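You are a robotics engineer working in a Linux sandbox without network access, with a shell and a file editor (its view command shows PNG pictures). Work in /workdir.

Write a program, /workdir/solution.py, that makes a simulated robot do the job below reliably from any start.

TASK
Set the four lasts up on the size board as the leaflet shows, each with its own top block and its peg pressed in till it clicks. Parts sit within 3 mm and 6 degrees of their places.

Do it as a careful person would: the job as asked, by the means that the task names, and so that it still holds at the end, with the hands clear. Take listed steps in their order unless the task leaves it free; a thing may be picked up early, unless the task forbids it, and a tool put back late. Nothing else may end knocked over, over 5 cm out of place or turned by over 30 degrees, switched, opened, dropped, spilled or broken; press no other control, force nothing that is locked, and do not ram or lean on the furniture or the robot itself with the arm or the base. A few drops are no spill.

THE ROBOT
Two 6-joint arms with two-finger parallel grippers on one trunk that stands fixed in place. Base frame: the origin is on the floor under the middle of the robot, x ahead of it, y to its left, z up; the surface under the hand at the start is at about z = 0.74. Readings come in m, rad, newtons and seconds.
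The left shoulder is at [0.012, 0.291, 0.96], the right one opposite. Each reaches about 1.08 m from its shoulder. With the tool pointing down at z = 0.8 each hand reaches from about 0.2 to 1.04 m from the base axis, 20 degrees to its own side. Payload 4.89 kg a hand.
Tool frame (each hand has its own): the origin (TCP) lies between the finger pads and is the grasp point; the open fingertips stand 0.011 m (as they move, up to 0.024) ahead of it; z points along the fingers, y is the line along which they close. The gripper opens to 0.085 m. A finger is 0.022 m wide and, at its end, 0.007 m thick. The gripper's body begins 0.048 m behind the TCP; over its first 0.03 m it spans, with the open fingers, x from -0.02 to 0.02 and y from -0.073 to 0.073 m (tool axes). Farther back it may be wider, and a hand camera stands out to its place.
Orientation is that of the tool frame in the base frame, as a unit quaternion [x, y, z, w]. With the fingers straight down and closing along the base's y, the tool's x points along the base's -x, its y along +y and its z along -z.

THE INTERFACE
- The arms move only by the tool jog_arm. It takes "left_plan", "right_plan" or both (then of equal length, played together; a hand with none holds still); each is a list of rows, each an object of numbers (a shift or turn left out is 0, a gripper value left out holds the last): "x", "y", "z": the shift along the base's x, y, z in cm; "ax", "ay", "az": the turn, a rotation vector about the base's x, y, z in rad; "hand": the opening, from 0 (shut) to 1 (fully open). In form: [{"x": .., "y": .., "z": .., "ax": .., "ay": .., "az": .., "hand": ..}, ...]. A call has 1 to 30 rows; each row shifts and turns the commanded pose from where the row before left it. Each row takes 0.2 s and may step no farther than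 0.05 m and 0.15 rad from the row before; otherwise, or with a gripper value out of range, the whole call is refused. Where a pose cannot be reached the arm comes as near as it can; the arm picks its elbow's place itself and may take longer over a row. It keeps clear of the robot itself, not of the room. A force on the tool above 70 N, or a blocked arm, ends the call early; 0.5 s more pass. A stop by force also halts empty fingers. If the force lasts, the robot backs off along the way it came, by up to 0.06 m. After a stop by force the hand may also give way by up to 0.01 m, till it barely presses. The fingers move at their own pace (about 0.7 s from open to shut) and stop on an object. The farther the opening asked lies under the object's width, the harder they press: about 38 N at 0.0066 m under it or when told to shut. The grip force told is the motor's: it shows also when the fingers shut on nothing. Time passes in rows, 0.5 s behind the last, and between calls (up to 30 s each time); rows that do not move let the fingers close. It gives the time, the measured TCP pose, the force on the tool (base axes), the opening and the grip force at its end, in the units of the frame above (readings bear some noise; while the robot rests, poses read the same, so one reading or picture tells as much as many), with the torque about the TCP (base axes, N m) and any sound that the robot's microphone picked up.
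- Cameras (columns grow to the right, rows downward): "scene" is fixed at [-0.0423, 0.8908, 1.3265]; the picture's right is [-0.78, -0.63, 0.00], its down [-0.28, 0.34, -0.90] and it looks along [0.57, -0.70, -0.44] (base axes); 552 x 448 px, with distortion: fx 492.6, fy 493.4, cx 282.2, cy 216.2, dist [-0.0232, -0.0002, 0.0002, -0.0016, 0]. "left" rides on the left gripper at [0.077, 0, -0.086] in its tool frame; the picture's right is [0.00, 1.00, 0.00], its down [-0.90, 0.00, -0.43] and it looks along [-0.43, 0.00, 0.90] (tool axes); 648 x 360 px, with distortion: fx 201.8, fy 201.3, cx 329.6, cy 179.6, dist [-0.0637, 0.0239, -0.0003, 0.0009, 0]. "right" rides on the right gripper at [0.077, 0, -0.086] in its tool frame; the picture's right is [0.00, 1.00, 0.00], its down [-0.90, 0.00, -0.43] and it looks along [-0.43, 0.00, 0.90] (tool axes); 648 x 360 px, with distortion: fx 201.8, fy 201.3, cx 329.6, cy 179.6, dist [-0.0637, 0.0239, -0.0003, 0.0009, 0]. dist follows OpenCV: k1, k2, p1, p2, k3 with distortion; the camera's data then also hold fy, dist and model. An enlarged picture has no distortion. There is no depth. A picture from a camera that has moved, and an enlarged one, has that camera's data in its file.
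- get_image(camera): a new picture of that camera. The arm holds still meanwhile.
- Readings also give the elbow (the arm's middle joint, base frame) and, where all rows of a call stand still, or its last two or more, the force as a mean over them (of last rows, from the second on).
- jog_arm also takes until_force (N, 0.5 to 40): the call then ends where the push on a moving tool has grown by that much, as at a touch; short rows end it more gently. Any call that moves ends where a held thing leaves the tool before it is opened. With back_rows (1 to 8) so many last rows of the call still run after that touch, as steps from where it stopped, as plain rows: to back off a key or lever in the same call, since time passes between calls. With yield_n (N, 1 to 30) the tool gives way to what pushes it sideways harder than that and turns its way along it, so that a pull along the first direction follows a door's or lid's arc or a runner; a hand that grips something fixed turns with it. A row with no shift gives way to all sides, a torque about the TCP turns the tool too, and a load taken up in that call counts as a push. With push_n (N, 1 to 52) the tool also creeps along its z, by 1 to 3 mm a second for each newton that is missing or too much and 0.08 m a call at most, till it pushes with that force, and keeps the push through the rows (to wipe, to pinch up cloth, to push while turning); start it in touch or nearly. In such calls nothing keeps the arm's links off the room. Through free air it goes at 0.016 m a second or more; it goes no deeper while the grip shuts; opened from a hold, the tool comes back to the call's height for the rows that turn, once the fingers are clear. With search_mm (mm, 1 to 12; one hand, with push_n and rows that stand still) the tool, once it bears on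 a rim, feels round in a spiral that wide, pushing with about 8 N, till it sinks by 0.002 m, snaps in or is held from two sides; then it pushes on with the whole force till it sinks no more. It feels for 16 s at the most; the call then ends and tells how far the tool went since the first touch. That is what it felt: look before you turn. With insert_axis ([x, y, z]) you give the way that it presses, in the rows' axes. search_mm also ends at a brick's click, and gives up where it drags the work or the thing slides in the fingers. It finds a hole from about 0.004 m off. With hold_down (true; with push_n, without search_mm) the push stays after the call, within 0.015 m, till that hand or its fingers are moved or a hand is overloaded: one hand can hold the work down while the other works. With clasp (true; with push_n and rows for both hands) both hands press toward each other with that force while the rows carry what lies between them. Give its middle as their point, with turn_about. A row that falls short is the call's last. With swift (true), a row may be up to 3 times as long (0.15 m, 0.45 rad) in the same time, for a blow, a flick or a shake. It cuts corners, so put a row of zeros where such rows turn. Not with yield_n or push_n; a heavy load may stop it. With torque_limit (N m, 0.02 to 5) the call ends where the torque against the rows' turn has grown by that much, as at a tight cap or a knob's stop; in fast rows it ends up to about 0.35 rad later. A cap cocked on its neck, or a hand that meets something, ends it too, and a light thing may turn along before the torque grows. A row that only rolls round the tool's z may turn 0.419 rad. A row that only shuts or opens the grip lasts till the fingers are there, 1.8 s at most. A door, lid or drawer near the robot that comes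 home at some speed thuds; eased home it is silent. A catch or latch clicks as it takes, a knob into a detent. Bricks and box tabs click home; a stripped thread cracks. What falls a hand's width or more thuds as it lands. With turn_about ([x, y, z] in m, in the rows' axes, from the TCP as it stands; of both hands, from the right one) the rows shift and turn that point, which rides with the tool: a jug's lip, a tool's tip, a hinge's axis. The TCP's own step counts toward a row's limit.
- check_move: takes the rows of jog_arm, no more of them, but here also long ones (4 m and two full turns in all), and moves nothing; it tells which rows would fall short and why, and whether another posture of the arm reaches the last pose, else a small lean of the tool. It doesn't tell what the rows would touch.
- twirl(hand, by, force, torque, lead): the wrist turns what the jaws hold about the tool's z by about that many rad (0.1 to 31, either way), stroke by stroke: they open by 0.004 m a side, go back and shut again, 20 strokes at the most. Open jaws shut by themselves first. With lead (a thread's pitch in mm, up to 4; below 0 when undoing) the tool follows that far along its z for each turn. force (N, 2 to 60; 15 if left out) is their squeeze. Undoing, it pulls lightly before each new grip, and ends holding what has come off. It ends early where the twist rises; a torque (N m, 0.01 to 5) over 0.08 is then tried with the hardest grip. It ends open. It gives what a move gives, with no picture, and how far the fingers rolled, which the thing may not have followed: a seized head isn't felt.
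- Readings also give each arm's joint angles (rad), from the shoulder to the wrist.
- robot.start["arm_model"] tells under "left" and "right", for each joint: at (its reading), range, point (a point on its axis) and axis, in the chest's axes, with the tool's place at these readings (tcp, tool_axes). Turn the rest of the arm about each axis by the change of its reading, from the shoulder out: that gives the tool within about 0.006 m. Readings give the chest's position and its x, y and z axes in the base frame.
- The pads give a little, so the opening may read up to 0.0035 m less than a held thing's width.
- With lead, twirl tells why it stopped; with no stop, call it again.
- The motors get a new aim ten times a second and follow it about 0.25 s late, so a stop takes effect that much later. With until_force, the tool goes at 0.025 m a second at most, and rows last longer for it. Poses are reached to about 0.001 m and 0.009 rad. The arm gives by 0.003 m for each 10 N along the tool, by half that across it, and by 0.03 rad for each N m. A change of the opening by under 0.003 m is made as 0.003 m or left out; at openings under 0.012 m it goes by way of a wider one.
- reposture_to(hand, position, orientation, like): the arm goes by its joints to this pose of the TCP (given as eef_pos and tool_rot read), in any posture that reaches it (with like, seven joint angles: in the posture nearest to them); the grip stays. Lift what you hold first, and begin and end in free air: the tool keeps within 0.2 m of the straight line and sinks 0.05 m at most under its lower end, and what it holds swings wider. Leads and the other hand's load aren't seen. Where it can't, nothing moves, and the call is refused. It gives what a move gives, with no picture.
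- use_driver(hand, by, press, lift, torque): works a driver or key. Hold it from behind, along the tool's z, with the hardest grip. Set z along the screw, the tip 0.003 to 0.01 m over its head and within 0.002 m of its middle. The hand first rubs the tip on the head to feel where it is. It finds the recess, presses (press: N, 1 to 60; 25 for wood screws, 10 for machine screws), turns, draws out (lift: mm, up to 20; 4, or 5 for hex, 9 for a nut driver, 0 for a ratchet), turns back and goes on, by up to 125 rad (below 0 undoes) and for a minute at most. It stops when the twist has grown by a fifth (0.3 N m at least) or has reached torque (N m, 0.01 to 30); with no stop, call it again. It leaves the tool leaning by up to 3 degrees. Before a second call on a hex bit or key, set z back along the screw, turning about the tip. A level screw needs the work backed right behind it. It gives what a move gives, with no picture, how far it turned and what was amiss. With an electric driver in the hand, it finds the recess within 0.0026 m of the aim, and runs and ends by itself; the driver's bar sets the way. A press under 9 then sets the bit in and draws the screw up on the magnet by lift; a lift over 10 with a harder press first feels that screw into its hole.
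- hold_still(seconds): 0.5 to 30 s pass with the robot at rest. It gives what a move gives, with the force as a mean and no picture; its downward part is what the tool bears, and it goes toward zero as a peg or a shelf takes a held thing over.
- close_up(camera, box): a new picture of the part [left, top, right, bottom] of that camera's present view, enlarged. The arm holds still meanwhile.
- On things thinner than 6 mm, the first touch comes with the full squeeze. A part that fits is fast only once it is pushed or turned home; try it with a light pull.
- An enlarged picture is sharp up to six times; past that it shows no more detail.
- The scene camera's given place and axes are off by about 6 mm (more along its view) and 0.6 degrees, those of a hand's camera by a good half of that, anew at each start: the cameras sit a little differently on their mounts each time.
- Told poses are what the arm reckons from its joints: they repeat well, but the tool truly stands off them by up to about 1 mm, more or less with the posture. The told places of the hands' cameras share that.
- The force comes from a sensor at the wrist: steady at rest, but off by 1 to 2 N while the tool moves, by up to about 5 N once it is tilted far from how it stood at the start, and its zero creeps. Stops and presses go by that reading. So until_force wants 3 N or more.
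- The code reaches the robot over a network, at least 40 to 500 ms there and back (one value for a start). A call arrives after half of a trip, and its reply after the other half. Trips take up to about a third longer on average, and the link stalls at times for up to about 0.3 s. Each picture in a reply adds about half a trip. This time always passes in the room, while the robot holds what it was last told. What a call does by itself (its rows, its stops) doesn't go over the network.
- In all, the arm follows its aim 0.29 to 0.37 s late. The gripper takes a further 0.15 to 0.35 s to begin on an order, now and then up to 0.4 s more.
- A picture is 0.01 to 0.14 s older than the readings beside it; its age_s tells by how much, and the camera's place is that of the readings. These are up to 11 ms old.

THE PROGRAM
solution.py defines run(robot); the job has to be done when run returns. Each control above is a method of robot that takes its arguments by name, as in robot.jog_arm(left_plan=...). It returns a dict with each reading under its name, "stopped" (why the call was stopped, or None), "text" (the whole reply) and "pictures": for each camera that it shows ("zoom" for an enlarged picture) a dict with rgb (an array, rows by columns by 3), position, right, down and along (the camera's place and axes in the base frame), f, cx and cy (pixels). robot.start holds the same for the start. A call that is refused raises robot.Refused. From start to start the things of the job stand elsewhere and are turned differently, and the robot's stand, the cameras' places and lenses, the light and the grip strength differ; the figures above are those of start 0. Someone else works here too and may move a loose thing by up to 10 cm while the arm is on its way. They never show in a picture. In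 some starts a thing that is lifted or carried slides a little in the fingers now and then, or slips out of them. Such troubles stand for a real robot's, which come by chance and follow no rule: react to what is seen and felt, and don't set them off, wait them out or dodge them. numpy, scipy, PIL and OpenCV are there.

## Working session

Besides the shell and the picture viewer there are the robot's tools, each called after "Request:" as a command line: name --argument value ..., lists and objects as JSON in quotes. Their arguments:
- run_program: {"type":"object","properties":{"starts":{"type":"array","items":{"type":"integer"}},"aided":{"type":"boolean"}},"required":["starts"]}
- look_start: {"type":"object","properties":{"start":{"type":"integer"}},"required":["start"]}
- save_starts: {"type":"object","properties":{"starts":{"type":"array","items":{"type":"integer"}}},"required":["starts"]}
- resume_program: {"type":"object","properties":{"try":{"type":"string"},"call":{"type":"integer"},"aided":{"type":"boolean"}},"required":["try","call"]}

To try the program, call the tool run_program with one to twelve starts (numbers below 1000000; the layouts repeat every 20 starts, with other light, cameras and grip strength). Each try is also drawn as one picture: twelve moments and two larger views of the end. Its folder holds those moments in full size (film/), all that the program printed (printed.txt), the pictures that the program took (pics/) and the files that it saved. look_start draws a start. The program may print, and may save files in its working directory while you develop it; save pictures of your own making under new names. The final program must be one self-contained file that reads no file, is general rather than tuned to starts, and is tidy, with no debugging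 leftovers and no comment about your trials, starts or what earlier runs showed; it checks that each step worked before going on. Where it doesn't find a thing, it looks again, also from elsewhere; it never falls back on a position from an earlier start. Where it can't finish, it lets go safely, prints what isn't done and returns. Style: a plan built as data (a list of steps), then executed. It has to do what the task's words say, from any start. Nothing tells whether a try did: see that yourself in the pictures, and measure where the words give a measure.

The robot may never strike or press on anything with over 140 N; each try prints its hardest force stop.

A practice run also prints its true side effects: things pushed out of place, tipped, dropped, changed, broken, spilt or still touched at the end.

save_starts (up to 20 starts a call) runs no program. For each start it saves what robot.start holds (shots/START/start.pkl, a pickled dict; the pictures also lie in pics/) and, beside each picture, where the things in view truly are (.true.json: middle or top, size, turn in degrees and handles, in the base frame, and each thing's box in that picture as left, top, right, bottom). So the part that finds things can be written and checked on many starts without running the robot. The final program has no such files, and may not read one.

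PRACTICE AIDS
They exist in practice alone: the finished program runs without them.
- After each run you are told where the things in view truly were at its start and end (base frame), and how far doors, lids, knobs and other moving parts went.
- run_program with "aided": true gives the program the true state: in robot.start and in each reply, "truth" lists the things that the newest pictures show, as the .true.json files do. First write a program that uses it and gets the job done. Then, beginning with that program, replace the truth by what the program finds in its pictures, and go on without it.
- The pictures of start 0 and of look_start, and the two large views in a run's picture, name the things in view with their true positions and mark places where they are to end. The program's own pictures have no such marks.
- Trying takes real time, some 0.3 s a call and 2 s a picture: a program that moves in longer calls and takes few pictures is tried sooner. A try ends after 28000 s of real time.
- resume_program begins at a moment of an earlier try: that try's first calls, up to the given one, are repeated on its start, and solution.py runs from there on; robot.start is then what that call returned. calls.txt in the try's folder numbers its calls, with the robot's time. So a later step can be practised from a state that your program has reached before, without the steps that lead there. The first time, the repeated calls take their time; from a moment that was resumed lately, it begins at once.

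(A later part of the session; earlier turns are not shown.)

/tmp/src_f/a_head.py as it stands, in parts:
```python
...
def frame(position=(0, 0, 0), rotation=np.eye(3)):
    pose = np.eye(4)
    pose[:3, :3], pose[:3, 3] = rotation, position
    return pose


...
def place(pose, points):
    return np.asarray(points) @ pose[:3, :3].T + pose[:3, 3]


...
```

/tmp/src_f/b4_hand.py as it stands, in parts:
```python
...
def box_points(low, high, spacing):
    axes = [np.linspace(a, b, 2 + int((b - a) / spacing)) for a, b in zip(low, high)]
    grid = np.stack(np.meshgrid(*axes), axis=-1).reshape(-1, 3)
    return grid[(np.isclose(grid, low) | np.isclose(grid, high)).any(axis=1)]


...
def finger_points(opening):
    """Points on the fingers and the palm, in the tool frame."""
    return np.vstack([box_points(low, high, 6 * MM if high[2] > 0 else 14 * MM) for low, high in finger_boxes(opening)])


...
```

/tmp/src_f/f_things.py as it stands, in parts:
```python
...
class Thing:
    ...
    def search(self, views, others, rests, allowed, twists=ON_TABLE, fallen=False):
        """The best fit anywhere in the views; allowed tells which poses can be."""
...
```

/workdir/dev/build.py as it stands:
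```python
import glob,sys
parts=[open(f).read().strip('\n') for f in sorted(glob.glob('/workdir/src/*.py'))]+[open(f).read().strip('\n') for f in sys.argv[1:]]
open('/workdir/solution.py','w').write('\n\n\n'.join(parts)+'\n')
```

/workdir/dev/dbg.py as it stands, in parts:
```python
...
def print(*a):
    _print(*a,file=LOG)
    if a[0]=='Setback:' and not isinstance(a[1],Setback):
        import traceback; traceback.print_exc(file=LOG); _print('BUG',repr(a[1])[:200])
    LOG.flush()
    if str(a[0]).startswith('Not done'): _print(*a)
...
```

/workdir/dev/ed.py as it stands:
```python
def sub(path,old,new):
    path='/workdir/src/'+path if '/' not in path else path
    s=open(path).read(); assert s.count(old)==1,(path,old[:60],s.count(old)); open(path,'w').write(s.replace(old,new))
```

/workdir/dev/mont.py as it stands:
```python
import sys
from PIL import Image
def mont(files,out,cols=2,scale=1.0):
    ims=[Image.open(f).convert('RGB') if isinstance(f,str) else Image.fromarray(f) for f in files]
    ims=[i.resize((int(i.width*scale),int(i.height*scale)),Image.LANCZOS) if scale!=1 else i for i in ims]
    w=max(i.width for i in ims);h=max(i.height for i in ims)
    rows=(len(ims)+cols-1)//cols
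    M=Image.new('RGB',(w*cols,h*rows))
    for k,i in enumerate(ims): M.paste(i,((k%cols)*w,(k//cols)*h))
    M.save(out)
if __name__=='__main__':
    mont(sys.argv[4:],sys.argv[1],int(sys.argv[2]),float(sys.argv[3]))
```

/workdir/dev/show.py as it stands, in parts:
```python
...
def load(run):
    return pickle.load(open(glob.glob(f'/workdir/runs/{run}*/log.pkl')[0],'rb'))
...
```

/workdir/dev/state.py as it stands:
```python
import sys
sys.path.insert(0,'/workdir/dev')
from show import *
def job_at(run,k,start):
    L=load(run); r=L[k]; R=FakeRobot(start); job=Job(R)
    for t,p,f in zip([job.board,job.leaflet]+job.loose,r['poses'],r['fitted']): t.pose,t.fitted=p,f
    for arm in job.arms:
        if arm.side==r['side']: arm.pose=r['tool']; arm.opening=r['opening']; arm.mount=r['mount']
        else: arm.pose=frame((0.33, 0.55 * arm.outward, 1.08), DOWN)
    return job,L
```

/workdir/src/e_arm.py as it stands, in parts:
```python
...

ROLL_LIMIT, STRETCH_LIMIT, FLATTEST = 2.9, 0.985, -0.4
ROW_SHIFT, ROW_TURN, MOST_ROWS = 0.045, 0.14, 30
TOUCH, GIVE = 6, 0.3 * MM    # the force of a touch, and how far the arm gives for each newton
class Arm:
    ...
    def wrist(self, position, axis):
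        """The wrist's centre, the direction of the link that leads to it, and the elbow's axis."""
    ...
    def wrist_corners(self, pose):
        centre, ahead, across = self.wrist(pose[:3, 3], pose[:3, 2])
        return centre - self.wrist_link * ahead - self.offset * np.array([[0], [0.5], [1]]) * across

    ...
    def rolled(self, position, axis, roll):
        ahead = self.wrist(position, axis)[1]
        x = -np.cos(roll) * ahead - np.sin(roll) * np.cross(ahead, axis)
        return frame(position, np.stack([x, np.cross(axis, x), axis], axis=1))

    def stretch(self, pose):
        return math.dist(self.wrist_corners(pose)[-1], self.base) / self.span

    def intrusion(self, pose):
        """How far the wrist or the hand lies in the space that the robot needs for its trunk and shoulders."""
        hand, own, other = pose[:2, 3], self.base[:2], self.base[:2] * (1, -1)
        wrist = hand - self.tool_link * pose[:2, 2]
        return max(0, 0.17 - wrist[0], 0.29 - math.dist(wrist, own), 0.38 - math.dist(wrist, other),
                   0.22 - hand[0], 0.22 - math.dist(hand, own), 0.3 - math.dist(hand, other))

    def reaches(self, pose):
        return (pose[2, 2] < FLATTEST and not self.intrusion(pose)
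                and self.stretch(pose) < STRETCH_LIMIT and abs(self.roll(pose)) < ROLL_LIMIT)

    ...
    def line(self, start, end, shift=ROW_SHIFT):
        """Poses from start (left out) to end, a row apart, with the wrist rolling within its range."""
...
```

Request:
resume_program --try "035_start205" --call 271

```text
start 205: the program ran to its end; ended at 562 s after 0 calls; force stops 1, the hardest at 391 N; side effects: none; picture: runs/040_start205/film.png
truly, at the start (base frame, m): red-toed last middle [0.43, -0.347, 0.77], turned -92.0 degrees; red-striped top block middle [0.616, 0.572, 0.758], turned -84.0 degrees; yellow-toed last middle [0.531, 0.327, 0.773], turned -1.0 degrees; yellow-striped top block middle [0.726, -0.395, 0.759], turned -76.0 degrees; blue-toed last middle [0.556, -0.203, 0.775], turned -6.0 degrees; blue-striped top block middle [0.744, 0.348, 0.761], turned 44.0 degrees; white-toed last middle [0.468, 0.487, 0.778], turned 119.0 degrees; white-striped top block middle [0.555, -0.484, 0.762], turned -48.0 degrees; locking peg middle [0.656, 0.317, 0.746], turned -145.0 degrees; locking peg middle [0.695, -0.145, 0.746], turned -168.0 degrees; locking peg middle [0.589, -0.393, 0.778], turned -90.0 degrees; locking peg middle [0.645, 0.473, 0.78], turned -90.0 degrees; last leaflet middle [0.869, 0.053, 0.873], turned -93.0 degrees
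truly, at the end (base frame, m): red-toed last middle [0.576, 0.172, 0.78], turned 0.0 degrees; red-striped top block middle [0.46, 0.53, 0.758], turned 83.0 degrees; yellow-toed last middle [0.582, 0.087, 0.783], turned 0.0 degrees; yellow-striped top block middle [0.576, 0.089, 0.796], turned 0.0 degrees; blue-toed last middle [0.587, -0.001, 0.785], turned 1.0 degrees; blue-striped top block middle [0.582, 0.0, 0.8], turned 1.0 degrees; white-toed last middle [0.595, -0.092, 0.788], turned 0.0 degrees; white-striped top block middle [0.588, -0.09, 0.803], turned 0.0 degrees; locking peg middle [0.656, 0.317, 0.746], turned -145.0 degrees; locking peg middle [0.695, -0.145, 0.746], turned -168.0 degrees; locking peg middle [0.589, -0.393, 0.778], turned -90.0 degrees; locking peg middle [0.645, 0.473, 0.78], turned -90.0 degrees
t: 562.5
left_eef_pos: [0.488, 0.5498, 0.8081]
left_tool_rot: [0.397, 0.639, 0.53, -0.391]
left_contact_force: [47.3, 21.2, -17.2]
left_mean force: [9.91, 1.79, -14.15]
left_wrist_torque: [1.91, -0.86, 3.49]
left_opening: 0.0827
left_finger_force: 0.1
left_joint angles: [-0.056, 0.822, 0.0, 2.246, 2.894, 3.007, -1.012]
left_elbow: [0.3711, 0.4301, 1.25]
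left joints allow a turn about the tool's z of: [0.0, 0.0]
stops so far: 1, the hardest at 391 N
stopped in row 1 (left hand): the force on the tool passed its limit at 391 N (the readings are from after the stop); the commanded pose is now the measured one
```

```bash
cd /workdir; cat dev/probe.py | head -50; cat dev/tilts.py | head -30; cat > solution.py <<'E'
def run(robot):
    for rows in ([{}],[{"hand":0.6}],[{"hand":1}],[{"z":2}],[{"z":-3,"hand":1}],[{"ax":-0.1,"hand":1}],[{"ax":-0.2,"hand":1}]):
        r=robot.check_move(left_plan=rows)
        print(rows, r['text'][:400], [k for k in r])
E

```

```text
def run(robot):
    r=robot.start; side=min(HANDS,key=lambda h:r[h+'_eef_pos'][2]); print(side,r[side+'_eef_pos'],r[side+'_contact_force'])
    for F in (20,20,20,20,20,25,30,35,40,45,30):
        z=r[side+'_eef_pos'][2]
        r=robot.jog_arm(**{side+'_plan':6*[{'z':-100*0.0003*F/6}]+3*[{}]})
        print(F,'moved %.1f z %.1f'%((z-r[side+'_eef_pos'][2])*1000,r[side+'_eef_pos'][2]*1000),r[side+'_contact_force'],r.get('heard'),r['stopped'])
import sys
sys.path.insert(0,'/workdir/dev')
from show import *
for d in sorted(sum((glob.glob(f'/workdir/runs/{a}*') for a in sys.argv[1:]),[])):
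    try: L=load(d.split('/')[-1])
    except Exception: continue
    prev={}
    for k,r in enumerate(L):
        for t in r['truth'] or []:
            if 'toed' not in t['name']: continue
            c=t['name'].split('-')[0]; f=r['fitted'][2+COLOURS.index(c)]
            if f and prev.get(c,(0,))[0]!=t['tilt'] and max(t['tilt'],prev.get(c,(0,))[0])>=1: print(d[-11:],k,c,'tilt',t['tilt'],t['centre'],'was',prev.get(c),'load',r['load'],[x[:2] for x in r['fits']][:1])
            if f: prev[c]=(t['tilt'],k,t['centre'])
```

Request:
resume_program --try "035_start205" --call 270

```text
start 205: the program ran to its end; ended at 561 s after 7 calls; force stops 0; side effects: none; picture: runs/041_start205/film.png
truly, at the start (base frame, m): red-toed last middle [0.43, -0.347, 0.77], turned -92.0 degrees; red-striped top block middle [0.616, 0.572, 0.758], turned -84.0 degrees; yellow-toed last middle [0.531, 0.327, 0.773], turned -1.0 degrees; yellow-striped top block middle [0.726, -0.395, 0.759], turned -76.0 degrees; blue-toed last middle [0.556, -0.203, 0.775], turned -6.0 degrees; blue-striped top block middle [0.744, 0.348, 0.761], turned 44.0 degrees; white-toed last middle [0.468, 0.487, 0.778], turned 119.0 degrees; white-striped top block middle [0.555, -0.484, 0.762], turned -48.0 degrees; locking peg middle [0.656, 0.317, 0.746], turned -145.0 degrees; locking peg middle [0.695, -0.145, 0.746], turned -168.0 degrees; locking peg middle [0.589, -0.393, 0.778], turned -90.0 degrees; locking peg middle [0.645, 0.473, 0.78], turned -90.0 degrees; last leaflet middle [0.869, 0.053, 0.873], turned -93.0 degrees
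truly, at the end (base frame, m): red-toed last middle [0.576, 0.172, 0.78], turned 0.0 degrees; red-striped top block middle [0.554, 0.516, 0.758], turned 162.0 degrees; yellow-toed last middle [0.582, 0.087, 0.783], turned 0.0 degrees; yellow-striped top block middle [0.576, 0.089, 0.796], turned 0.0 degrees; blue-toed last middle [0.587, -0.001, 0.785], turned 1.0 degrees; blue-striped top block middle [0.582, 0.0, 0.8], turned 1.0 degrees; white-toed last middle [0.595, -0.092, 0.788], turned 0.0 degrees; white-striped top block middle [0.588, -0.09, 0.803], turned 0.0 degrees; locking peg middle [0.656, 0.317, 0.746], turned -145.0 degrees; locking peg middle [0.695, -0.145, 0.746], turned -168.0 degrees; locking peg middle [0.589, -0.393, 0.778], turned -90.0 degrees; locking peg middle [0.645, 0.473, 0.78], turned -90.0 degrees
[{}] every row is in reach ['stopped', 'text', 'every row is in reach', 'pictures']
[{'hand': 0.6}] every row is in reach ['stopped', 'text', 'every row is in reach', 'pictures']
[{'hand': 1}] every row is in reach ['stopped', 'text', 'every row is in reach', 'pictures']
[{'z': 2}] every row is in reach ['stopped', 'text', 'every row is in reach', 'pictures']
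[{'z': -3, 'hand': 1}] every row is in reach ['stopped', 'text', 'every row is in reach', 'pictures']
[{'ax': -0.1, 'hand': 1}] every row is in reach ['stopped', 'text', 'every row is in reach', 'pictures']
[{'ax': -0.2, 'hand': 1}] every row is in reach ['stopped', 'text', 'every row is in reach', 'pictures']
```

```bash
cd /workdir; cat > dev/scan.py <<'E'
import pickle
def run(robot):
    arms=[Arm(robot,s) for s in HANDS]; rng=np.random.default_rng(1); out=[]
    for a in arms: a.go(frame((0.33,0.55*a.outward,1.08),DOWN))
    shown=0
    for n in range(500):
        a=arms[n%2]
        while True:
            pos=np.array([rng.uniform(0.3,0.9),a.outward*rng.uniform(-0.15,0.7),rng.uniform(0.77,1.1)])
            lean=rng.uniform(0.4,1.16); az=rng.uniform(-np.pi,np.pi)
            axis=np.array([np.sin(lean)*np.cos(az),np.sin(lean)*np.sin(az),-np.cos(lean)])
            if n<350 and a.outward*axis@a.wrist(pos,axis)[2]<0.35: continue
            pose=a.rolled(pos,axis,rng.uniform(-2.9,2.9))
            if a.reaches(pose): break
        roll=a.roll(pose)
        via=a.rolled(pos,-Z,roll)
        if not a.reaches(via): via=a.rolled(pos-0.242*(axis+Z),-Z,roll)
        first=a.line(a.pose,via); first=first[len(first)%3::3][:-1]+[via]
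        second=a.line(via,pose)
        poses=first+second
        try: r=robot.check_move(**{a.side+'_plan':a.rows(poses)})
        except robot.Refused as e: r={'text':'REFUSED '+str(e)}
        out.append((a.side,poses,len(first),r['text']))
        if 'every row' not in r['text'] and shown<6: shown+=1; print(len(first),len(poses),r['text'][:420])
    pickle.dump((out,robot.start['arm_model'],robot.start['chest position']),open('scan.pkl','wb'))
    print(sum('every row' not in o[3] for o in out),'of',len(out))
E
python3 dev/build.py dev/scan.py
```

```text
(no output)
```

Request:
resume_program --try "035_start205" --call 1

```text
start 205: the program crashed; ended at 3 s after 0 calls; force stops 0; side effects: none; picture: runs/042_start205/film.png
truly, at the start (base frame, m): red-toed last middle [0.43, -0.347, 0.77], turned -92.0 degrees; red-striped top block middle [0.616, 0.572, 0.758], turned -84.0 degrees; yellow-toed last middle [0.531, 0.327, 0.773], turned -1.0 degrees; yellow-striped top block middle [0.726, -0.395, 0.759], turned -76.0 degrees; blue-toed last middle [0.556, -0.203, 0.775], turned -6.0 degrees; blue-striped top block middle [0.744, 0.348, 0.761], turned 44.0 degrees; white-toed last middle [0.468, 0.487, 0.778], turned 119.0 degrees; white-striped top block middle [0.555, -0.484, 0.762], turned -48.0 degrees; locking peg middle [0.656, 0.317, 0.746], turned -145.0 degrees; locking peg middle [0.695, -0.145, 0.746], turned -168.0 degrees; locking peg middle [0.589, -0.393, 0.778], turned -90.0 degrees; locking peg middle [0.645, 0.473, 0.78], turned -90.0 degrees; last leaflet middle [0.869, 0.053, 0.873], turned -93.0 degrees
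truly, at the end (base frame, m): red-toed last middle [0.43, -0.347, 0.77], turned -92.0 degrees; red-striped top block middle [0.616, 0.572, 0.758], turned -84.0 degrees; yellow-toed last middle [0.531, 0.327, 0.773], turned -1.0 degrees; yellow-striped top block middle [0.726, -0.395, 0.759], turned -76.0 degrees; blue-toed last middle [0.556, -0.203, 0.775], turned -6.0 degrees; blue-striped top block middle [0.744, 0.348, 0.761], turned 44.0 degrees; white-toed last middle [0.468, 0.487, 0.778], turned 119.0 degrees; white-striped top block middle [0.555, -0.484, 0.762], turned -48.0 degrees; locking peg middle [0.656, 0.317, 0.746], turned -145.0 degrees; locking peg middle [0.695, -0.145, 0.746], turned -168.0 degrees; locking peg middle [0.589, -0.393, 0.778], turned -90.0 degrees; locking peg middle [0.645, 0.473, 0.78], turned -90.0 degrees; last leaflet middle [0.869, 0.053, 0.873], turned -93.0 degrees
Traceback (most recent call last):
  File "solution.py", line 1838, in run
    arms=[Arm(robot,s) for s in HANDS]; rng=np.random.default_rng(1); out=[]
          ~~~^^^^^^^^^
  File "solution.py", line 725, in __init__
    self.wide = View(robot.start["pictures"][side])
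                     ~~~~~~~~~~~~~~~~~~~~~~~^^^^^^
KeyError: 'left'
```

Request:
run_program --starts '[5]' --aided true

```text
start 5: the program ran to its end; ended at 57 s after 502 calls; force stops 0; side effects: none; picture: runs/043_start5/film.png
truly, at the start (base frame, m): red-toed last middle [0.43, -0.347, 0.77], turned -92.0 degrees; red-striped top block middle [0.616, 0.572, 0.758], turned -84.0 degrees; yellow-toed last middle [0.531, 0.327, 0.773], turned -1.0 degrees; yellow-striped top block middle [0.726, -0.395, 0.759], turned -76.0 degrees; blue-toed last middle [0.556, -0.203, 0.775], turned -6.0 degrees; blue-striped top block middle [0.744, 0.348, 0.761], turned 44.0 degrees; white-toed last middle [0.468, 0.487, 0.778], turned 119.0 degrees; white-striped top block middle [0.555, -0.484, 0.762], turned -48.0 degrees; locking peg middle [0.656, 0.317, 0.746], turned -145.0 degrees; locking peg middle [0.695, -0.145, 0.746], turned -168.0 degrees; locking peg middle [0.589, -0.393, 0.778], turned -90.0 degrees; locking peg middle [0.645, 0.473, 0.78], turned -90.0 degrees; last leaflet middle [0.869, 0.053, 0.873], turned -93.0 degrees
truly, at the end (base frame, m): red-toed last middle [0.43, -0.347, 0.77], turned -92.0 degrees; red-striped top block middle [0.616, 0.572, 0.758], turned -84.0 degrees; yellow-toed last middle [0.531, 0.327, 0.773], turned -1.0 degrees; yellow-striped top block middle [0.726, -0.395, 0.759], turned -76.0 degrees; blue-toed last middle [0.556, -0.203, 0.775], turned -6.0 degrees; blue-striped top block middle [0.744, 0.348, 0.761], turned 44.0 degrees; white-toed last middle [0.468, 0.487, 0.778], turned 119.0 degrees; white-striped top block middle [0.555, -0.484, 0.762], turned -48.0 degrees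; locking peg middle [0.656, 0.317, 0.746], turned -145.0 degrees; locking peg middle [0.695, -0.145, 0.746], turned -168.0 degrees; locking peg middle [0.589, -0.393, 0.778], turned -90.0 degrees; locking peg middle [0.645, 0.473, 0.78], turned -90.0 degrees
3 13 right hand would fall short: row 13 (row 13: the arm would meet the robot's body; short by 0.0 m and 0.105 rad; no clear posture reaches the last pose from here; it does with the tool turned by [-0.122, 0.087, -0.209] rad about the base axes)
10 20 left hand would fall short: row 20 (row 20: the arm would meet the robot's body; short by 0.006 m and 0.035 rad; no clear posture reaches the last pose from here; it does with the tool turned by [-0.07, -0.122, -0.227] rad about the base axes)
10 20 right hand would fall short: row 20 (row 20: the arm would meet the robot's body; short by 0.0 m and 0.105 rad; no clear posture reaches the last pose from here; it does with the tool turned by [0.175, 0.0, 0.192] rad about the base axes)
7 17 left hand would fall short: row 17 (row 17: the arm would meet the robot's body; short by 0.0 m and 0.07 rad; no clear posture reaches the last pose from here; it does with the tool turned by [0.227, -0.052, -0.14] rad about the base axes)
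8 18 left hand would fall short: row 18 (row 18: the arm would meet the robot's body; short by 0.0 m and 0.052 rad; no clear posture reaches the last pose from here; it does with the tool turned by [0.175, -0.175, -0.105] rad about the base axes)
3 13 right hand would fall short: row 13 (row 13: the arm would meet the robot's body; short by 0.0 m and 0.14 rad; no clear posture reaches the last pose from here; it does with the tool turned by [0.052, -0.14, 0.209] rad about the base axes)
7 of 500
```

```bash
cd /workdir; cat > dev/scanlook.py <<'E'
import pickle,re,sys,numpy as np
sys.path.insert(0,'/workdir'); exec(open('/workdir/solution.py').read())
from scipy.spatial.distance import cdist
np.set_printoptions(precision=3,suppress=True,linewidth=200)
out,model,chest=pickle.load(open(sys.argv[1],'rb'))
class R: start=pickle.load(open('/workdir/shots/5/start.pkl','rb'))
arms={s:Arm(R,s) for s in HANDS}
F=finger_points(0.085); C=box_points(*BODY_BOXES[2],0.01); B=box_points(*BODY_BOXES[1],0.01)
rows=[]
for side,poses,n,text in out:
    a=arms[side]; bad=set()
    if 'every row' not in text:
        m=re.search(r'fall short: rows? ([\d, to and-]+) \(',text); nums=[int(x) for x in re.findall(r'\d+',m.group(1))]; bad=set(range(min(nums),max(nums)+1))
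    for k,p in enumerate(poses):
        if k<n: continue
        w=a.wrist_corners(p); seg=w[0]+np.linspace(0.4,1.3,10)[:,None]*(w[2]-w[0])
        d=[cdist(place(p,P),seg).min() for P in (F,C,B)]
        _,ahead,across=a.wrist(p[:3,3],p[:3,2])
        rows.append((k+1 in bad,*d,a.outward*p[:3,2]@across,a.outward*a.roll(p),ahead[2],a.stretch(p)))
        if k+1 in bad: break
rows=np.array(rows)
print('bad'); print(rows[rows[:,0]==1])
ok=rows[rows[:,0]==0]
for j,nm in ((1,'fingers'),(2,'camera'),(3,'side')):
    print('ok, least',nm); print(ok[np.argsort(ok[:,j])[:8]])
E
python3 dev/scanlook.py runs/043_start5/scan.pkl
```

```text
bad
[[ 1.     0.054  0.101  0.109  0.864  0.896 -0.394  0.584]
 [ 1.     0.057  0.104  0.111  0.835 -1.918  0.533  0.944]
 [ 1.     0.048  0.125  0.085  0.883 -2.502  0.329  0.864]
 [ 1.     0.05   0.13   0.076  0.895 -2.639 -0.272  0.72 ]
 [ 1.     0.056  0.117  0.098  0.852 -2.258  0.158  0.704]
 [ 1.     0.047  0.109  0.097  0.897 -2.097  0.099  0.387]
 [ 1.     0.052  0.106  0.103  0.871  1.058 -0.243  0.549]]
ok, least fingers
[[ 0.     0.053  0.098  0.112  0.861  0.81   0.546  0.339]
 [ 0.     0.055  0.132  0.083  0.853 -2.639 -0.193  0.72 ]
 [ 0.     0.055  0.09   0.115  0.875 -1.639  0.135  0.581]
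 [ 0.     0.055  0.111  0.103  0.85  -2.097  0.124  0.392]
 [ 0.     0.056  0.128  0.092  0.836 -2.502  0.287  0.869]
 [ 0.     0.057  0.107  0.108  0.845  0.972 -0.479  0.885]
 [ 0.     0.057  0.098  0.118  0.832  0.699  0.317  0.254]
 [ 0.     0.058  0.112  0.106  0.828  1.058 -0.173  0.543]]
ok, least camera
[[ 0.     0.094  0.013  0.14   0.914 -0.332 -0.01   0.767]
 [ 0.     0.096  0.015  0.138  0.908 -0.663  0.089  0.912]
 [ 0.     0.098  0.019  0.143  0.882 -0.325  0.327  0.692]
 [ 0.     0.099  0.021  0.144  0.871 -0.332  0.018  0.77 ]
 [ 0.     0.104  0.022  0.143  0.863 -0.663  0.092  0.914]
 [ 0.     0.106  0.024  0.145  0.851 -0.605 -0.309  0.631]
 [ 0.     0.1    0.024  0.145  0.858 -0.322 -0.554  0.924]
 [ 0.     0.103  0.025  0.146  0.848 -0.37   0.173  0.69 ]]
ok, least side
[[ 0.     0.1    0.152  0.061  0.885  2.684 -0.213  0.94 ]
 [ 0.     0.105  0.151  0.064  0.849  2.402  0.03   0.874]
 [ 0.     0.104  0.15   0.065  0.834  2.272  0.435  0.281]
 [ 0.     0.106  0.151  0.066  0.829  2.3   -0.248  0.964]
 [ 0.     0.107  0.153  0.066  0.835  2.42   0.088  0.766]
 [ 0.     0.106  0.156  0.066  0.84   2.684 -0.152  0.939]
 [ 0.     0.111  0.156  0.069  0.816  2.483 -0.3    0.514]
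 [ 0.     0.097  0.146  0.069  0.814  2.023 -0.332  0.905]]
```

```bash
cd /workdir; cat > /tmp/gap.py <<'E'
import pickle,re,sys,numpy as np
exec(open('/workdir/solution.py').read())
from scipy.spatial.distance import cdist
np.set_printoptions(precision=3,suppress=True,linewidth=200)
class R: start=pickle.load(open('/workdir/shots/5/start.pkl','rb'))
a=Arm(R,'left')
F=finger_points(0.085); C=box_points(*BODY_BOXES[2],0.01); B=box_points(*BODY_BOXES[1],0.01)
pos=np.array([0.55,0.4,0.85])
for s in (0,0.3,0.4,0.5,0.55,0.6,0.65,0.7,0.75,0.8,0.85):
    best=np.ones(3); 
    axis=np.array([0,s,-np.sqrt(1-s*s)])
    for _ in range(5):
        ac=a.wrist(pos,axis)[2]; axis=s*ac-np.sqrt(1-s*s)*Z
    bad=0
    for roll in np.arange(-2.9,2.9,0.1):
        p=a.rolled(pos,axis,roll)
        w=a.wrist_corners(p); seg=w[0]+np.linspace(0.4,1.3,10)[:,None]*(w[2]-w[0])
        d=[cdist(place(p,P),seg).min() for P in (F,C,B)]
        best=np.minimum(best,d); bad+=min(d)<0.065
    print(s,round(np.degrees(np.arcsin(s))),best,bad)
# the pose of the strike
p=frame([0.4658,0.5133,0.8844],Rotation.from_quat([0.603,0.601,0.369,-0.374]).as_matrix())
w=a.wrist_corners(p); seg=w[0]+np.linspace(0.4,1.3,10)[:,None]*(w[2]-w[0])
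print([cdist(place(p,P),seg).min() for P in (finger_points(0.046),F,C,B)], p[:3,2]@a.wrist(p[:3,3],p[:3,2])[2], a.roll(p))
E
python3 /tmp/gap.py; cat src/g_parts.py; cat dev/plantest.py
```

```text
0 0 [0.147 0.118 0.13 ] 0
0.3 17 [0.128 0.095 0.115] 0
0.4 24 [0.118 0.084 0.108] 0
0.5 30 [0.107 0.072 0.1  ] 0
0.55 33 [0.101 0.066 0.096] 0
0.6 37 [0.094 0.059 0.091] 8
0.65 41 [0.087 0.052 0.086] 10
0.7 44 [0.079 0.045 0.08 ] 12
0.75 49 [0.071 0.038 0.075] 13
0.8 53 [0.063 0.03  0.069] 31
0.85 58 [0.054 0.023 0.063] 48
[np.float64(0.050873410990205044), np.float64(0.050873410990205044), np.float64(0.08935992565820626), np.float64(0.11251080695996514)] 0.893618036702471 -1.6284537041732483
# ---------------------------------------------------------------- the parts, and how each kind is handled

# held: the tool's pose in the part's frame once the fingers are shut; onto: the same as they come down;
# play: how far the part may then lie off to the side or askew, as a share of what is usual
Grip = namedtuple("Grip", "held onto width cost play", defaults=[1])
LEANS = np.radians([0, 15, -15, 30, -30, 45, -45, 58, -58])


def pinches(spot, across, down, bite, width, lean):
    """The two tool poses that pinch a spot. The fingers close along across, lean from down about that
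    line, and reach down by bite past the spot."""
    along = turn(lean * across) @ down
    sine, cosine = abs(np.sin(lean)), np.cos(lean)
    chord = min(bite / max(sine, 1e-6), 2 * PAD_HALF_WIDTH) / cosine
    ahead = np.sign(lean) * np.cross(across, down)
    tip = (spot + (bite - PAD_HALF_WIDTH * sine) * down
           + (bite * sine / cosine - chord / 2 + PAD_HALF_WIDTH * cosine) * ahead)
    return [frame(tip - fingertip(width) * along, np.stack([np.cross(y, along), y, along], axis=1))
            for y in (across, -across)]


def on_table(shape, rotation):
    """The pose in which the shape, so turned, touches z = 0 and has its centre over the origin."""
    return frame(-np.r_[rotation[:2] @ shape.centre, (shape.points @ rotation[2]).min()], rotation)


class Part(Thing):
    """A thing to be fitted to another (base); seat is its place in that one's frame, and target holds
    the lines on that one by which it is aimed.

    STATIONS: where it pauses on its way in, from the place of release. AIMS: the offsets of one try after
    another. SHORT, OVERRUN: how far above and below the place of release it may come to a stop.
    PLAY: the twists by which it may lie off its seat, LEEWAY the shift and the tilt up to which it then
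    counts as seated, and LIKENESS the least score for that.
    HOLDS: spots between opposite faces (mm, on the largest size), each with the axis across them.
    """
    OVERRUN, LIKENESS = 5 * MM, 0.58

    def __init__(self, name, colour, shape, base, seat, *postures):
        super().__init__(name, shape, colour, *postures)
        self.colour, self.scale, self.base, self.seat, self.target = colour, SCALE[colour], base, seat, base.shape
        self.failures = []    # the picks that went wrong
        self.times_set_down = 0

    @property
    def home(self):
        """Its place, by that of the board."""
        return (self.base.home if isinstance(self.base, Part) else self.base.pose) @ self.seat

    def misgivings(self, arm, grip):
        """What it costs that this arm, grips of this width, and those from this direction have failed before."""
        as_wide = [pick.grip for pick in self.failures if abs(pick.grip.width - grip.width) < 3 * MM]
        alike = sum(other.held[:3, 2] @ grip.held[:3, 2] > 0.98 for other in as_wide)
        return 0.4 * sum(pick.arm is arm for pick in self.failures) + 0.25 * (len(as_wide) ** 2 + alike ** 3)

    def settle(self, arm):
        """What the hand does between putting it in and letting go."""

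    def goals(self):
        """Its poses of release with their costs, as the planning takes them."""
        return [(self.home @ inverse(self.seat) @ pose, 0) for pose in self.releases()]

    def releases(self):
        """The poses at which the hand may let go of it, in the base's frame."""
        return [self.seat]

    def places(self):
        """The poses at which it may then come to rest."""
        return [self.seat]

    def mishaps(self):
        """Cocked, just above its seat."""
        if not self.base.fitted:
            return []
        seat = shifted(self.base.pose @ self.seat, 7 * MM * Z)
        return [turned(seat, seat[:3, :3] @ (roll, pitch, 0), place(seat, self.shape.centre))
                for roll, pitch in itertools.product((0, -0.3, 0.3), repeat=2)]

    def stopovers(self):
        """For each way it can rest, upright first: that pose on z = 0 and those from which it settles
        into it, with their costs."""
        def ways(rest, angles):
            tilts = [0 * X] + [angle * axis for angle in angles for axis in (X, -X, Y, -Y)]
            return [(on_table(self.shape, turn(tilt) @ rest[:3, :3]), 9 * np.linalg.norm(tilt)) for tilt in tilts]

        return [ways(self.rests[0], (0.3, 0.6))] + [ways(rest, (0.45, 0.9)) for rest in self.falls]

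    def grips(self, pose):
        """The ways in which it can be held, as it lies at a pose."""
        return self.upright_grips() + (self.rescues(tuple(pose[2, :3].round(4))) if pose[2, 2] < 0.95 else [])

    @functools.cache
    def rescues(self, up):
        """Grips on a part that has fallen over: at one of its HOLDS, or else just across its middle."""
        grips, up, skin = [], unit(np.array(up)), np.vstack([self.shape.skin, self.shape.points])
        ways = [(self.scale * MM * np.array(spot), across, lean, 3)
                for spot, across in self.HOLDS if abs(across @ up) < 0.5 for lean in LEANS]
        ways += [(self.shape.centre + lift * up, swing(Z, up) @ turn(yaw * Z) @ X, 0, 15)
                 for yaw in np.radians(range(0, 180, 15)) for lift in (0, 10 * MM)]
        for (spot, across, lean, cost), bite in itertools.product(ways, (10 * MM, 5 * MM)):
            along = turn(lean * across) @ unit(np.cross(across, np.cross(across, up)))
            axes = np.stack([np.cross(across, along), across, along], axis=1)
            x, y, z = ((skin - spot) @ axes).T
            y = y[(np.abs(x) < PAD_HALF_WIDTH) & (np.abs(y) < FULL_OPENING / 2) & (bite - 0.04 < z) & (z < bite)]
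            if len(y) < 10 or (width := np.ptp(y)) > FULL_OPENING - 18 * MM:
                continue
            tool = frame(spot + (y.min() + width / 2) * across + (bite - fingertip(width)) * along, axes)
            shut, ajar = (place(tool, finger_points(round(width + spare, 3))) for spare in (0, 10 * MM))
            if (shut @ up).min() > (skin @ up).min() + 2 * MM and not self.shape.hides(10 * up, ajar, 0).any():
                grips += [Grip(way, way, width, cost + 100 * width - 300 * bite)
                          for way in (tool, tool @ frame(rotation=turn(np.pi * Z)))]
        return grips


class Last(Part):
    """It is aimed a little ahead: its toe is rounded below, but its heel would catch on the pocket's rim."""
    STATIONS = MM * np.array([(0, 0, 25), (0, 0, 12), (0, 0, 10)])
    AIMS = MM * np.array([(1.8, 0, 0), (3, 0, 0), (2.3, 1, 0), (2.3, -1, 0)])
    SHORT, PLAY, LEEWAY = 2.2 * MM, freedom((0.01, 0.01, MM), (0.02, 0.02, 0.2)), (2.3 * MM, 0.02)
    HOLDS = (((-65, 1, 50), X), ((-65, 1, 58), X), ((-12, 12, 16), Z), ((-12, -8, 16), Z), ((-12, 2, 14), Y))

    def __init__(self, colour, board):
        shape = last_shape(colour)
        super().__init__(f"{colour} last", colour, shape, board, pocket_pose(colour), [frame()],
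                         [lying(shape, down) for down in (Y, -Y, 0.4 * X + Z)])

    def settle(self, arm):
        """Draws it back to the pocket's wall, then leaves it a little room to give way to its block."""
        ahead = self.base.pose[:3, 0]
        arm.rise(0.8 * MM)
        arm.feel(-9 * MM * ahead, shift=0.8 * MM)
        arm.feel(1.5 * MM * ahead)

    @functools.cache
    def upright_grips(self):
        """Best by the waist, where it balances; else by the neck above the heel, across or lengthwise."""
        scale, wall = self.scale, self.scale * LAST_SECTIONS[NOTCH_BACK, 0]
        waist, neck = (wall + 24 * MM, scale * 2.7 * MM, 15 * MM), (wall - 12 * MM, scale * MM, scale * 60 * MM)
        ways = [(waist, Y, 6 * MM, scale * 58 * MM, LEANS[LEANS >= 0], 0, 0.1),
                (neck, Y, scale * 13 * MM, scale * 28 * MM, LEANS, 1.5 + 4 * scale ** 8, 1),
                (scale * MM * np.array([-65, 1, 58]), X, scale * 13 * MM, scale * 55 * MM, LEANS, 7, 1)]
        return [Grip(tool, tool, width, extra + 6 * lean ** 2 + 0.7 * (tool[0, 0] < -0.1), play)
                for spot, across, bite, width, leans, extra, play in ways for lean in leans
                for tool in pinches(np.array(spot), across, -Z, bite, width, lean)]


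class Block(Part):
    """It is brought back against the last's neck, which gives way and guides it down."""
    STATIONS = MM * np.array([(3, 0, 52), (4, 0, 21), (0, 0, 20)])
    AIMS = MM * np.array([(-1.4, 0, 0), (-0.6, 0, 0), (-2.4, 0, 0), (-1.2, 1, 0), (-1.2, -1, 0)])
    SHORT, PLAY, LEEWAY = 3 * MM, freedom((3 * MM, 3 * MM, 0), (0, 0, 0.02)), (2.8 * MM, 0.02)
    HOLDS = (((-7, 2, 40), X), ((-7, 13, 40), X), ((-7, -9, 40), X), ((-20, 2, 38), Y), ((-5, 2, 48), Y))

    def __init__(self, colour, last):
        shape, top, self.hole = block_shapes(colour)
        super().__init__(f"{colour} top block", colour, shape, last, frame(), [lying(shape, -Z)],
                         [lying(shape, down) for down in (Y, -Y, -X, X + Z)])
        self.seated_shape = top

    @functools.cache
    def upright_grips(self):
        """Across the ridge, ahead of the back face, if need be with the hand askew; or by the end faces."""
        scale, (back, _, foot), (front, *_) = self.scale, self.shape.points.min(axis=0), self.shape.points.max(axis=0)
        grips, width = [], scale * 38 * MM
        for lean, ahead in itertools.product(LEANS, MM * np.array([0, 3, 6])):
            spot = np.array([ahead - 16.5 * MM, scale * 2.6 * MM, scale * 52 * MM])
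            for tool, skew in itertools.product(pinches(spot, Y, -Z, scale * 8 * MM, width, lean), (0, 0.17, -0.17)):
                grips.append(Grip(tool, turned(tool, skew * X, spot), width,
                                  10 * lean ** 2 + 200 * ahead + 15 * abs(skew) + 0.5 * (tool[0, 0] < 0)))
        spot = np.array([(back + front) / 2, scale * 1.6 * MM, foot + 9 * MM])
        return grips + [Grip(tool, tool, front - back, 2 + 3 * lean ** 2) for lean in LEANS[:5]
                        for tool in pinches(spot, X, -Z, 6.5 * MM, front - back, lean)]


class Peg(Part):
    """The hand lets go of it before it binds in the hole: from there on it would lever the last about."""
    OVERRUN, LIKENESS = 0, FAIR
    ENTRY = 15 * MM    # how deep the hand puts it in
    STATIONS = np.outer(ENTRY + MM * np.array([18, 7, 5]), Z)
    AIMS = MM * np.array([(-0.3, 0, 0), (0, 0, 0), (-2, 0, 0), (0, 2, 0), (0, -2, 0), (2, 0, 0)])
    SHORT, PLAY, LEEWAY = 7 * MM, freedom((MM, MM, 4 * MM), (0.02, 0.02, 0)), (7 * MM, 0.12)

    def __init__(self, colour, block):
        shape, self.length = peg_shape(colour), shaft_length(colour)
        super().__init__(f"{colour} peg", colour, shape, block, frame(SCALE[colour] * (PEG_HOLE + LAST_TOP * Z)),
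                         [lying(shape, X), frame((HOLDER_FLOOR + self.length) * Z)],
                         [on_table(shape, turn(np.pi * Y))], [on_table(shape, turn(tilt * Y)) for tilt in (0.9, 2)])
        self.target, self.clicked = block.hole, False

    def lose(self, where):
        super().lose(where)
        self.clicked = False

    def gap(self, pose, other):
        axis = np.outer([HEAD_LENGTH, -self.length], Z)
        return np.linalg.norm(place(pose, axis) - place(other, axis), axis=1).max()

    def releases(self):
        return [self.seat @ frame((self.length - self.ENTRY) * Z, turn(spin * Z))
                for spin in np.radians(range(0, 360, 20))]

    def places(self):
        return [shifted(self.seat, height * Z) for height in np.arange(0, self.length - 0.01, 7 * MM)]

    def stopovers(self):
        tilts = ((self.rests[0][:3, :3], 0), (turn(1.1 * Y), 3), (turn(2.1 * Y), 3), (turn(0.6 * Y), 6))
        return [[(on_table(self.shape, tilt @ turn(spin * Z)), cost)
                 for tilt, cost in tilts for spin in np.radians(range(0, 360, 30))]]

    def grips(self, pose):
        """By the head, so that the camera sees the shaft; a lying peg with a lean, to stand it up.
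        Where there is no room for that, by the shaft or by the head's two faces."""
        head, width, down = HEAD_LENGTH / 2 * Z, 2 * HEAD_RADIUS, -pose[2, :3]
        sides = [turn(spin * Z) @ Y for spin in np.radians(range(0, 180, 30))]
        if down[2] < -0.7:
            ways = [(head, across, -Z, 6.3 * MM, width, lean, 2 * lean ** 2) for across in sides for lean in LEANS[:5]]
        elif down[2] > 0.7:
            ways = [(-24 * MM * Z, across, Z, 8 * MM, 2 * SHAFT_RADIUS, lean, 0) for across in sides for lean in LEANS]
        else:
            across = unit(np.cross(down, Z))
            ways = [(head, across, down, 6.3 * MM, width, lean, 0)
                    for lean in np.radians([0, 20, 30, 40, 50, -20, -30, -40, -50])]
            ways += [(-14 * MM * Z, across, down, 3.5 * MM, 2 * SHAFT_RADIUS, lean, 8) for lean in LEANS[:5]]
            for lean, offset in itertools.product(LEANS[:5], MM * np.array([0, 5, -5])):
                slant = turn(lean * Z) @ np.cross(Z, across)
                spot = head - 6 * MM * slant + offset * np.cross(slant, Z)
                ways.append((spot, Z, slant, 2.3 * MM, HEAD_LENGTH, 0, 8 + 100 * abs(offset)))
        return [Grip(tool, tool, width, cost + 15 * max(0.4 - angle_between(head - place(tool, CAMERA_PLACE), -Z), 0))
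                for *way, width, lean, cost in ways for tool in pinches(*way, width, lean)]
exec(open('dev/lib.py').read())
def scene(n):
    P=pickle.load(open('/workdir/dev/prep.pkl','rb'))[n]['P']; return P
board=Thing('board',board_shape(),'wood'); leaf=Thing('leaflet',leaflet_shape(),'paper'); H=[Thing('holder',holder_shape(),'wood') for _ in 'ab']
L=[Last(c,board) for c in COLOURS]; Bk=[Block(c,l) for c,l in zip(COLOURS,L)]; Pg=[Peg(c,b) for c,b in zip(COLOURS,Bk)]
things=[board,leaf]+H+L+Bk+Pg
import os
cache=pickle.load(open('dev/poses.pkl','rb')) if os.path.exists('dev/poses.pkl') else {}
for n in map(int,sys.argv[1:]):
    if n not in cache:
        S,V,P=survey_set(n); board.pose=P['board']; known=[board]
        for t in [leaf]+L+H+Bk+Pg:
            def allowed(p):
                c=place(p,t.shape.centre); l=place(inverse(board.pose),c)[:2]
                return np.all(l>TABLE_LOW-0.1)&np.all(l<TABLE_HIGH) and not any(k.name==t.name and np.linalg.norm(k.centre-c)<0.05 for k in known)
            t.pose=t.search([v for v in V if (v.tag=='leaflet')==(t.name=='leaflet')],known,[shifted(r,TABLE*Z) for r in t.rests],allowed).pose; known.append(t)
        cache[n]=[t.pose for t in things]; pickle.dump(cache,open('dev/poses.pkl','wb'))
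    for t,p in zip(things,cache[n]): t.pose=p
    R=FakeRobot(n); arms=[Arm(R,h) for h in HANDS]; o=[]; t0=time.time()
    for p in L+Bk+Pg:
        rel=Relief(board,[t for t in things if t is not p]); ch=picks(arms,p,p.pose,rel); m=best_move(ch,[(p.base.pose@r,0) for r in p.releases()],rel); tag=''
        if m.cost>5:
            m2=stopover_move(arms,ch,p,p.centre,board,rel)
            if m2.cost<m.cost: m=m2; tag='*'
        nm=p.name[0]+p.name.split()[-1][0].upper()
        if not m.pick: o.append(nm+' NONE')
        elif m.cost>2.9 or tag: g=m.pick.grip; o.append('%s%s%s%.1f/%d/%d%s'%(tag,nm,m.pick.arm.side[0],m.cost,np.degrees(angle_between((p.pose@g.onto)[:3,2],-Z)),np.degrees(angle_between((m.release@g.held)[:3,2],-Z)),'w%.0f'%(g.width*1000)+('' if 0 else 'k' if g.onto is not g.held and abs(g.onto-g.held).max()>0.01 else '')))
        p.pose=p.base.pose@p.seat
    print(n,'%.1fs'%(time.time()-t0),*o,flush=True)
```

```bash
cd /workdir; python3 dev/build.py; python3 dev/plantest.py $(seq 0 19) > /tmp/plan_before.txt 2>&1
python3 - <<'E'
import sys; sys.path.insert(0,'dev')
from ed import sub
sub('src/e_arm.py','''ROLL_LIMIT, STRETCH_LIMIT, FLATTEST = 2.9, 0.985, -0.4
''','''ROLL_LIMIT, STRETCH_LIMIT, TUCK_LIMIT, FLATTEST = 2.9, 0.985, 0.6, -0.4
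''')
sub('src/e_arm.py','''    def intrusion(self, pose):''','''    def tuck(self, pose):
        """The sine of the hand's lean toward its own forearm, which the fingers or the camera would then meet."""
        return self.outward * pose[:3, 2] @ self.wrist(pose[:3, 3], pose[:3, 2])[2]

    def intrusion(self, pose):''')
sub('src/e_arm.py','''        return (pose[2, 2] < FLATTEST and not self.intrusion(pose)
''','''        return (pose[2, 2] < FLATTEST and not self.intrusion(pose) and self.tuck(pose) < TUCK_LIMIT
''')
E
python3 dev/build.py; python3 dev/plantest.py $(seq 0 19) > /tmp/plan_after.txt 2>&1
cut -d' ' -f1,3- /tmp/plan_before.txt > /tmp/a; cut -d' ' -f1,3- /tmp/plan_after.txt > /tmp/b; diff /tmp/a /tmp/b | cut -c1-260; tail -3 /tmp/plan_after.txt | cut -c1-200
```

```text
          ~~~~~~~~~~^^^
  File "<string>", line 69, in survey_set
KeyError: 0
```

```bash
cd /workdir; python3 -c "
import pickle; print(sorted(pickle.load(open('dev/poses.pkl','rb'))))"; cat dev/lib.py | head -90; cat dev/falltest.py | head -60
```

```text
[20, 21, 22, 23, 24, 25, 26, 27, 28, 29, 30, 31, 32, 33, 34, 35, 36, 37, 38, 39]
import glob,sys,pickle,time
sys.path.insert(0,'/workdir/dev')
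from mont import mont
for _f in sorted(glob.glob('/workdir/src/*.py')): exec(compile(open(_f).read(),_f,'exec'))
np.set_printoptions(suppress=True,linewidth=200,precision=4)
def draw(view,items,gain=None,im=None):
    if im is None:
        im=view.rgb; im=np.clip(im*(gain or 110/np.median(im.max(2))*0.9),0,255).astype(np.uint8)
    for shape,pose in items:
        e=match_edges(view,shape,pose,1.5*MM)
        for p in view.outline(shape,pose,max(3*e.pixel,shape.radius/28))[1]: cv2.circle(im,(int(p[0]*8),int(p[1]*8)),6,(255,0,255),-1,cv2.LINE_AA,3)
        for p,q in zip(view.project(e.points),e.misses):
            cv2.circle(im,(int(p[0]*8),int(p[1]*8)),8,(255,0,255) if np.isnan(q) else (255,255,0) if abs(q)<max(0.7*MM,1.2*e.pixel) else (255,0,0),-1,cv2.LINE_AA,3)
    return im
import json
def start_views(s,cams=('left','right')):
    d=pickle.load(open(f'/workdir/shots/{s}/start.pkl','rb')); out=[]
    for h in cams:
        p=dict(d['pictures'][h]); K=np.array([[p['f'],0,p['cx']],[0,p['fy'],p['cy']],[0,0,1]]); K2=np.array([[p['f']*.96,0,p['cx']],[0,p['f']*.96,p['cy']],[0,0,1]])
        p['rgb']=cv2.undistort(p['rgb'],K,np.array(p['dist']),None,K2); p['f']*=.96
        v=View(p)
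        if h!='scene': v.tool=frame(d[h+'_eef_pos'],Rotation.from_quat(d[h+'_tool_rot']).as_matrix()); v.fingers=finger_boxes(0.085)
        out.append(v)
    return out
def truth(s):
    T={}
    for c in ['scene','left','right']:
        for t in json.load(open(f'/workdir/shots/{s%20}/pics/000_{c}.true.json'))['things']: T[tname(t)]=t
    return T
def tname(t):
    n=t['name']
    if 'peg' in n: return {60:'red',63:'yellow',66:'blue',69:'white'}[round(t['size'][2]*1000)]+' peg'
    if 'leaflet' in n: return 'leaflet'
    return n.split('-')[0]+(' last' if 'toed' in n else ' block')
class FakeRobot:
    def __init__(s,n): s.start=pickle.load(open(f'/workdir/shots/{n%20}/start.pkl','rb'))
def load_survey(path):
    L=pickle.load(open(path,'rb')); out={}
    for h in HANDS:
        R=[l for l in L if l['side']==h]; bal=colour_balance(View(R[0]['pic']))
        for l in R:
            v=l['v']=View(l['pic'],np.eye(4),bal); v.tool=l['tool']; v.fingers=finger_boxes(l['opening']); v.tag=l['tag']; v.side=h
        out[h]=[l['v'] for l in R]
    return out
def board_seed(v,B):
    px=v.patches('wood')[0]; (cx,cy),size,ang=cv2.minAreaRect(np.float32(v.on_plane(px,TABLE+BOARD_SIZE[2])[:,:2])); fits=[]
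    for k in range(4):
        R=turn(Z*(np.radians(ang)+k*np.pi/2)); fits.append(fit(B,frame(np.r_[cx,cy,TABLE]-R[:,0]*BOARD_SIZE[0]/2,R),[v],reaches=(20,12,8,5,3)))
    return max(fits,key=lambda f:f.score)
def board_seed(v,B):
    G=sorted(guesses(v,B,'wood',frame(TABLE*Z)),key=lambda g:-g[0])[:4]
    return max([fit(B,p,[v],reaches=(25,15,10,6,4,3)) for _,p in G],key=lambda f:f.score)
class Th:
    def __init__(s,name,shape,paint,rests): s.name,s.shape,s.paint,s.rests,s.pose=name,shape,paint,rests,None
def all_things():
    up=frame(TABLE*Z); T=[Th('leaflet',leaflet_shape(),'paper',[up])]
    T+=[Th(c+' last',last_shape(c),c,[up]) for c in COLOURS]
    T+=[Th('holder',holder_shape(),'wood',[up]) for _ in 'ab']
    T+=[Th(c+' block',block_shape(c),c,[frame((TABLE-SCALE[c]*SEAT)*Z)]) for c in COLOURS]
    for c in COLOURS:
        L=shaft_length(c); sh=peg_shape(c); R=turn(Y*(np.pi/2-np.arctan2(HEAD_RADIUS-SHAFT_RADIUS,L-3.5*MM)))
        T.append(Th(c+' peg',sh,c,[frame((TABLE+HOLDER_FLOOR+L)*Z),frame((TABLE-(sh.points@R.T)[:,2].min())*Z,R)]))
    return T
def true_err(t,pose,tr):
    P=t.shape.points; mid=place(pose,(P.min(0)+P.max(0))/2); d=np.linalg.norm(mid-tr['centre'])*1000
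    if 'peg' in t.name: return d,0
    return d,np.degrees(wrap(heading(pose[:3,0])-np.radians(tr['yaw']+(90 if t.name=='leaflet' else 0))))
def survey_set(n):
    D=pickle.load(open('/workdir/dev/prep.pkl','rb'))[n]; S=load_survey('/workdir/'+D['path'])
    for h in HANDS:
        for v in S[h]: v.pose=v.told@D['M'][h]
    return S,[v for h in HANDS for v in S[h] if v.tag in('survey','leaflet')],D['P']

def block_shape(c): return block_shapes(c)[0]
import sys; sys.path.insert(0,'/workdir/dev'); sys.path.insert(0,'/tmp')
from state import *
cache=pickle.load(open('/workdir/dev/poses.pkl','rb'))
def settle(part,pose):
    P=part.shape.points-part.shape.centre; d=-pose[2,:3]
    for step in np.r_[np.full(200,0.02),np.full(100,0.003)]:
        q=P[np.argmax(P@d)]; d=unit(d-step*unit(q-(q@d)*d))
    rest=max(part.rests+part.falls,key=lambda r:-r[2,:3]@d)
    R=swing(pose[:3,:3]@rest[2,:3],Z)@pose[:3,:3]
    return shifted(on_table(part.shape,R),np.r_[place(pose,part.shape.centre)[:2],TABLE])
def plan_for(job,part):
    rel=job.relief(part); ch=picks(job.arms,part,part.pose,rel)
    m=d=best_move(ch,part.goals(),rel)
    if d.cost>5: m=min(d,stopover_move(job.arms,ch,part,part.centre,job.board,rel),key=cost_of)
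    if not m.pick: return None,'NONE(%d)'%len(ch)
    g=m.pick.grip
    return (m if m is not d else None),'[%s %.0f %s%.0f %d/%d%s]'%(m.pick.arm.side[0],m.cost,'XYZ'[np.argmax(abs(g.held[:3,1]))] if abs(g.held[:3,1]).max()>0.98 else '?',g.width*1000,*np.degrees([angle_between((part.pose@g.onto)[:3,2],-Z),angle_between((m.release@g.held)[:3,2],-Z)]),' D' if m is d else ' z%.1f'%m.release[2,2])
for seed in range(int(sys.argv[1]),int(sys.argv[2])):
    rng=np.random.default_rng(seed); n=20+seed%20; job=Job(FakeRobot(n))
    for t,p in zip([job.board,job.leaflet]+job.holders+job.parts,cache[n]): t.pose=p
    k=rng.integers(8); part=job.parts[k]
    for p in job.parts[:k]: p.pose=p.home
    a,b=part.centre,place(part.home,part.shape.centre); rel=job.relief(part); c=rng.integers(len(part.falls))
    while True:
        u=rng.random(); spot=(a*u+b*(1-u)+rng.normal(size=3)*0.03)*(1,1,0)+TABLE*Z
        part.pose=frame(spot,turn(rng.random()*6.3*Z))@on_table(part.shape,part.falls[c][:3,:3])
        if rel.room(part.points+MM*Z): break
    t=time.time(); out=[]
    for _ in range(5):
        m,s=plan_for(job,part); out.append(s)
        if not m: break
        part.pose=settle(part,m.release)
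    print(seed,part.name.replace('top ',''),c,spot[:2].round(2),*out,'%.0fs'%(time.time()-t),flush=True)
```

```bash
cd /workdir; sed -i 's/TUCK_LIMIT, FLATTEST = 2.9, 0.985, 0.6,/TUCK_LIMIT, FLATTEST = 2.9, 0.985, 9.6,/' src/e_arm.py; python3 dev/build.py
(python3 dev/plantest.py $(seq 20 39) > /tmp/plan_before.txt 2>&1 &  timeout 500 python3 dev/falltest.py 0 40 > /tmp/fall_before.txt 2>&1; wait)
sed -i 's/TUCK_LIMIT, FLATTEST = 2.9, 0.985, 9.6,/TUCK_LIMIT, FLATTEST = 2.9, 0.985, 0.6,/' src/e_arm.py; python3 dev/build.py; wc -l /tmp/fall_before.txt /tmp/plan_before.txt
```

```text
  40 /tmp/fall_before.txt
  20 /tmp/plan_before.txt
  60 total
```

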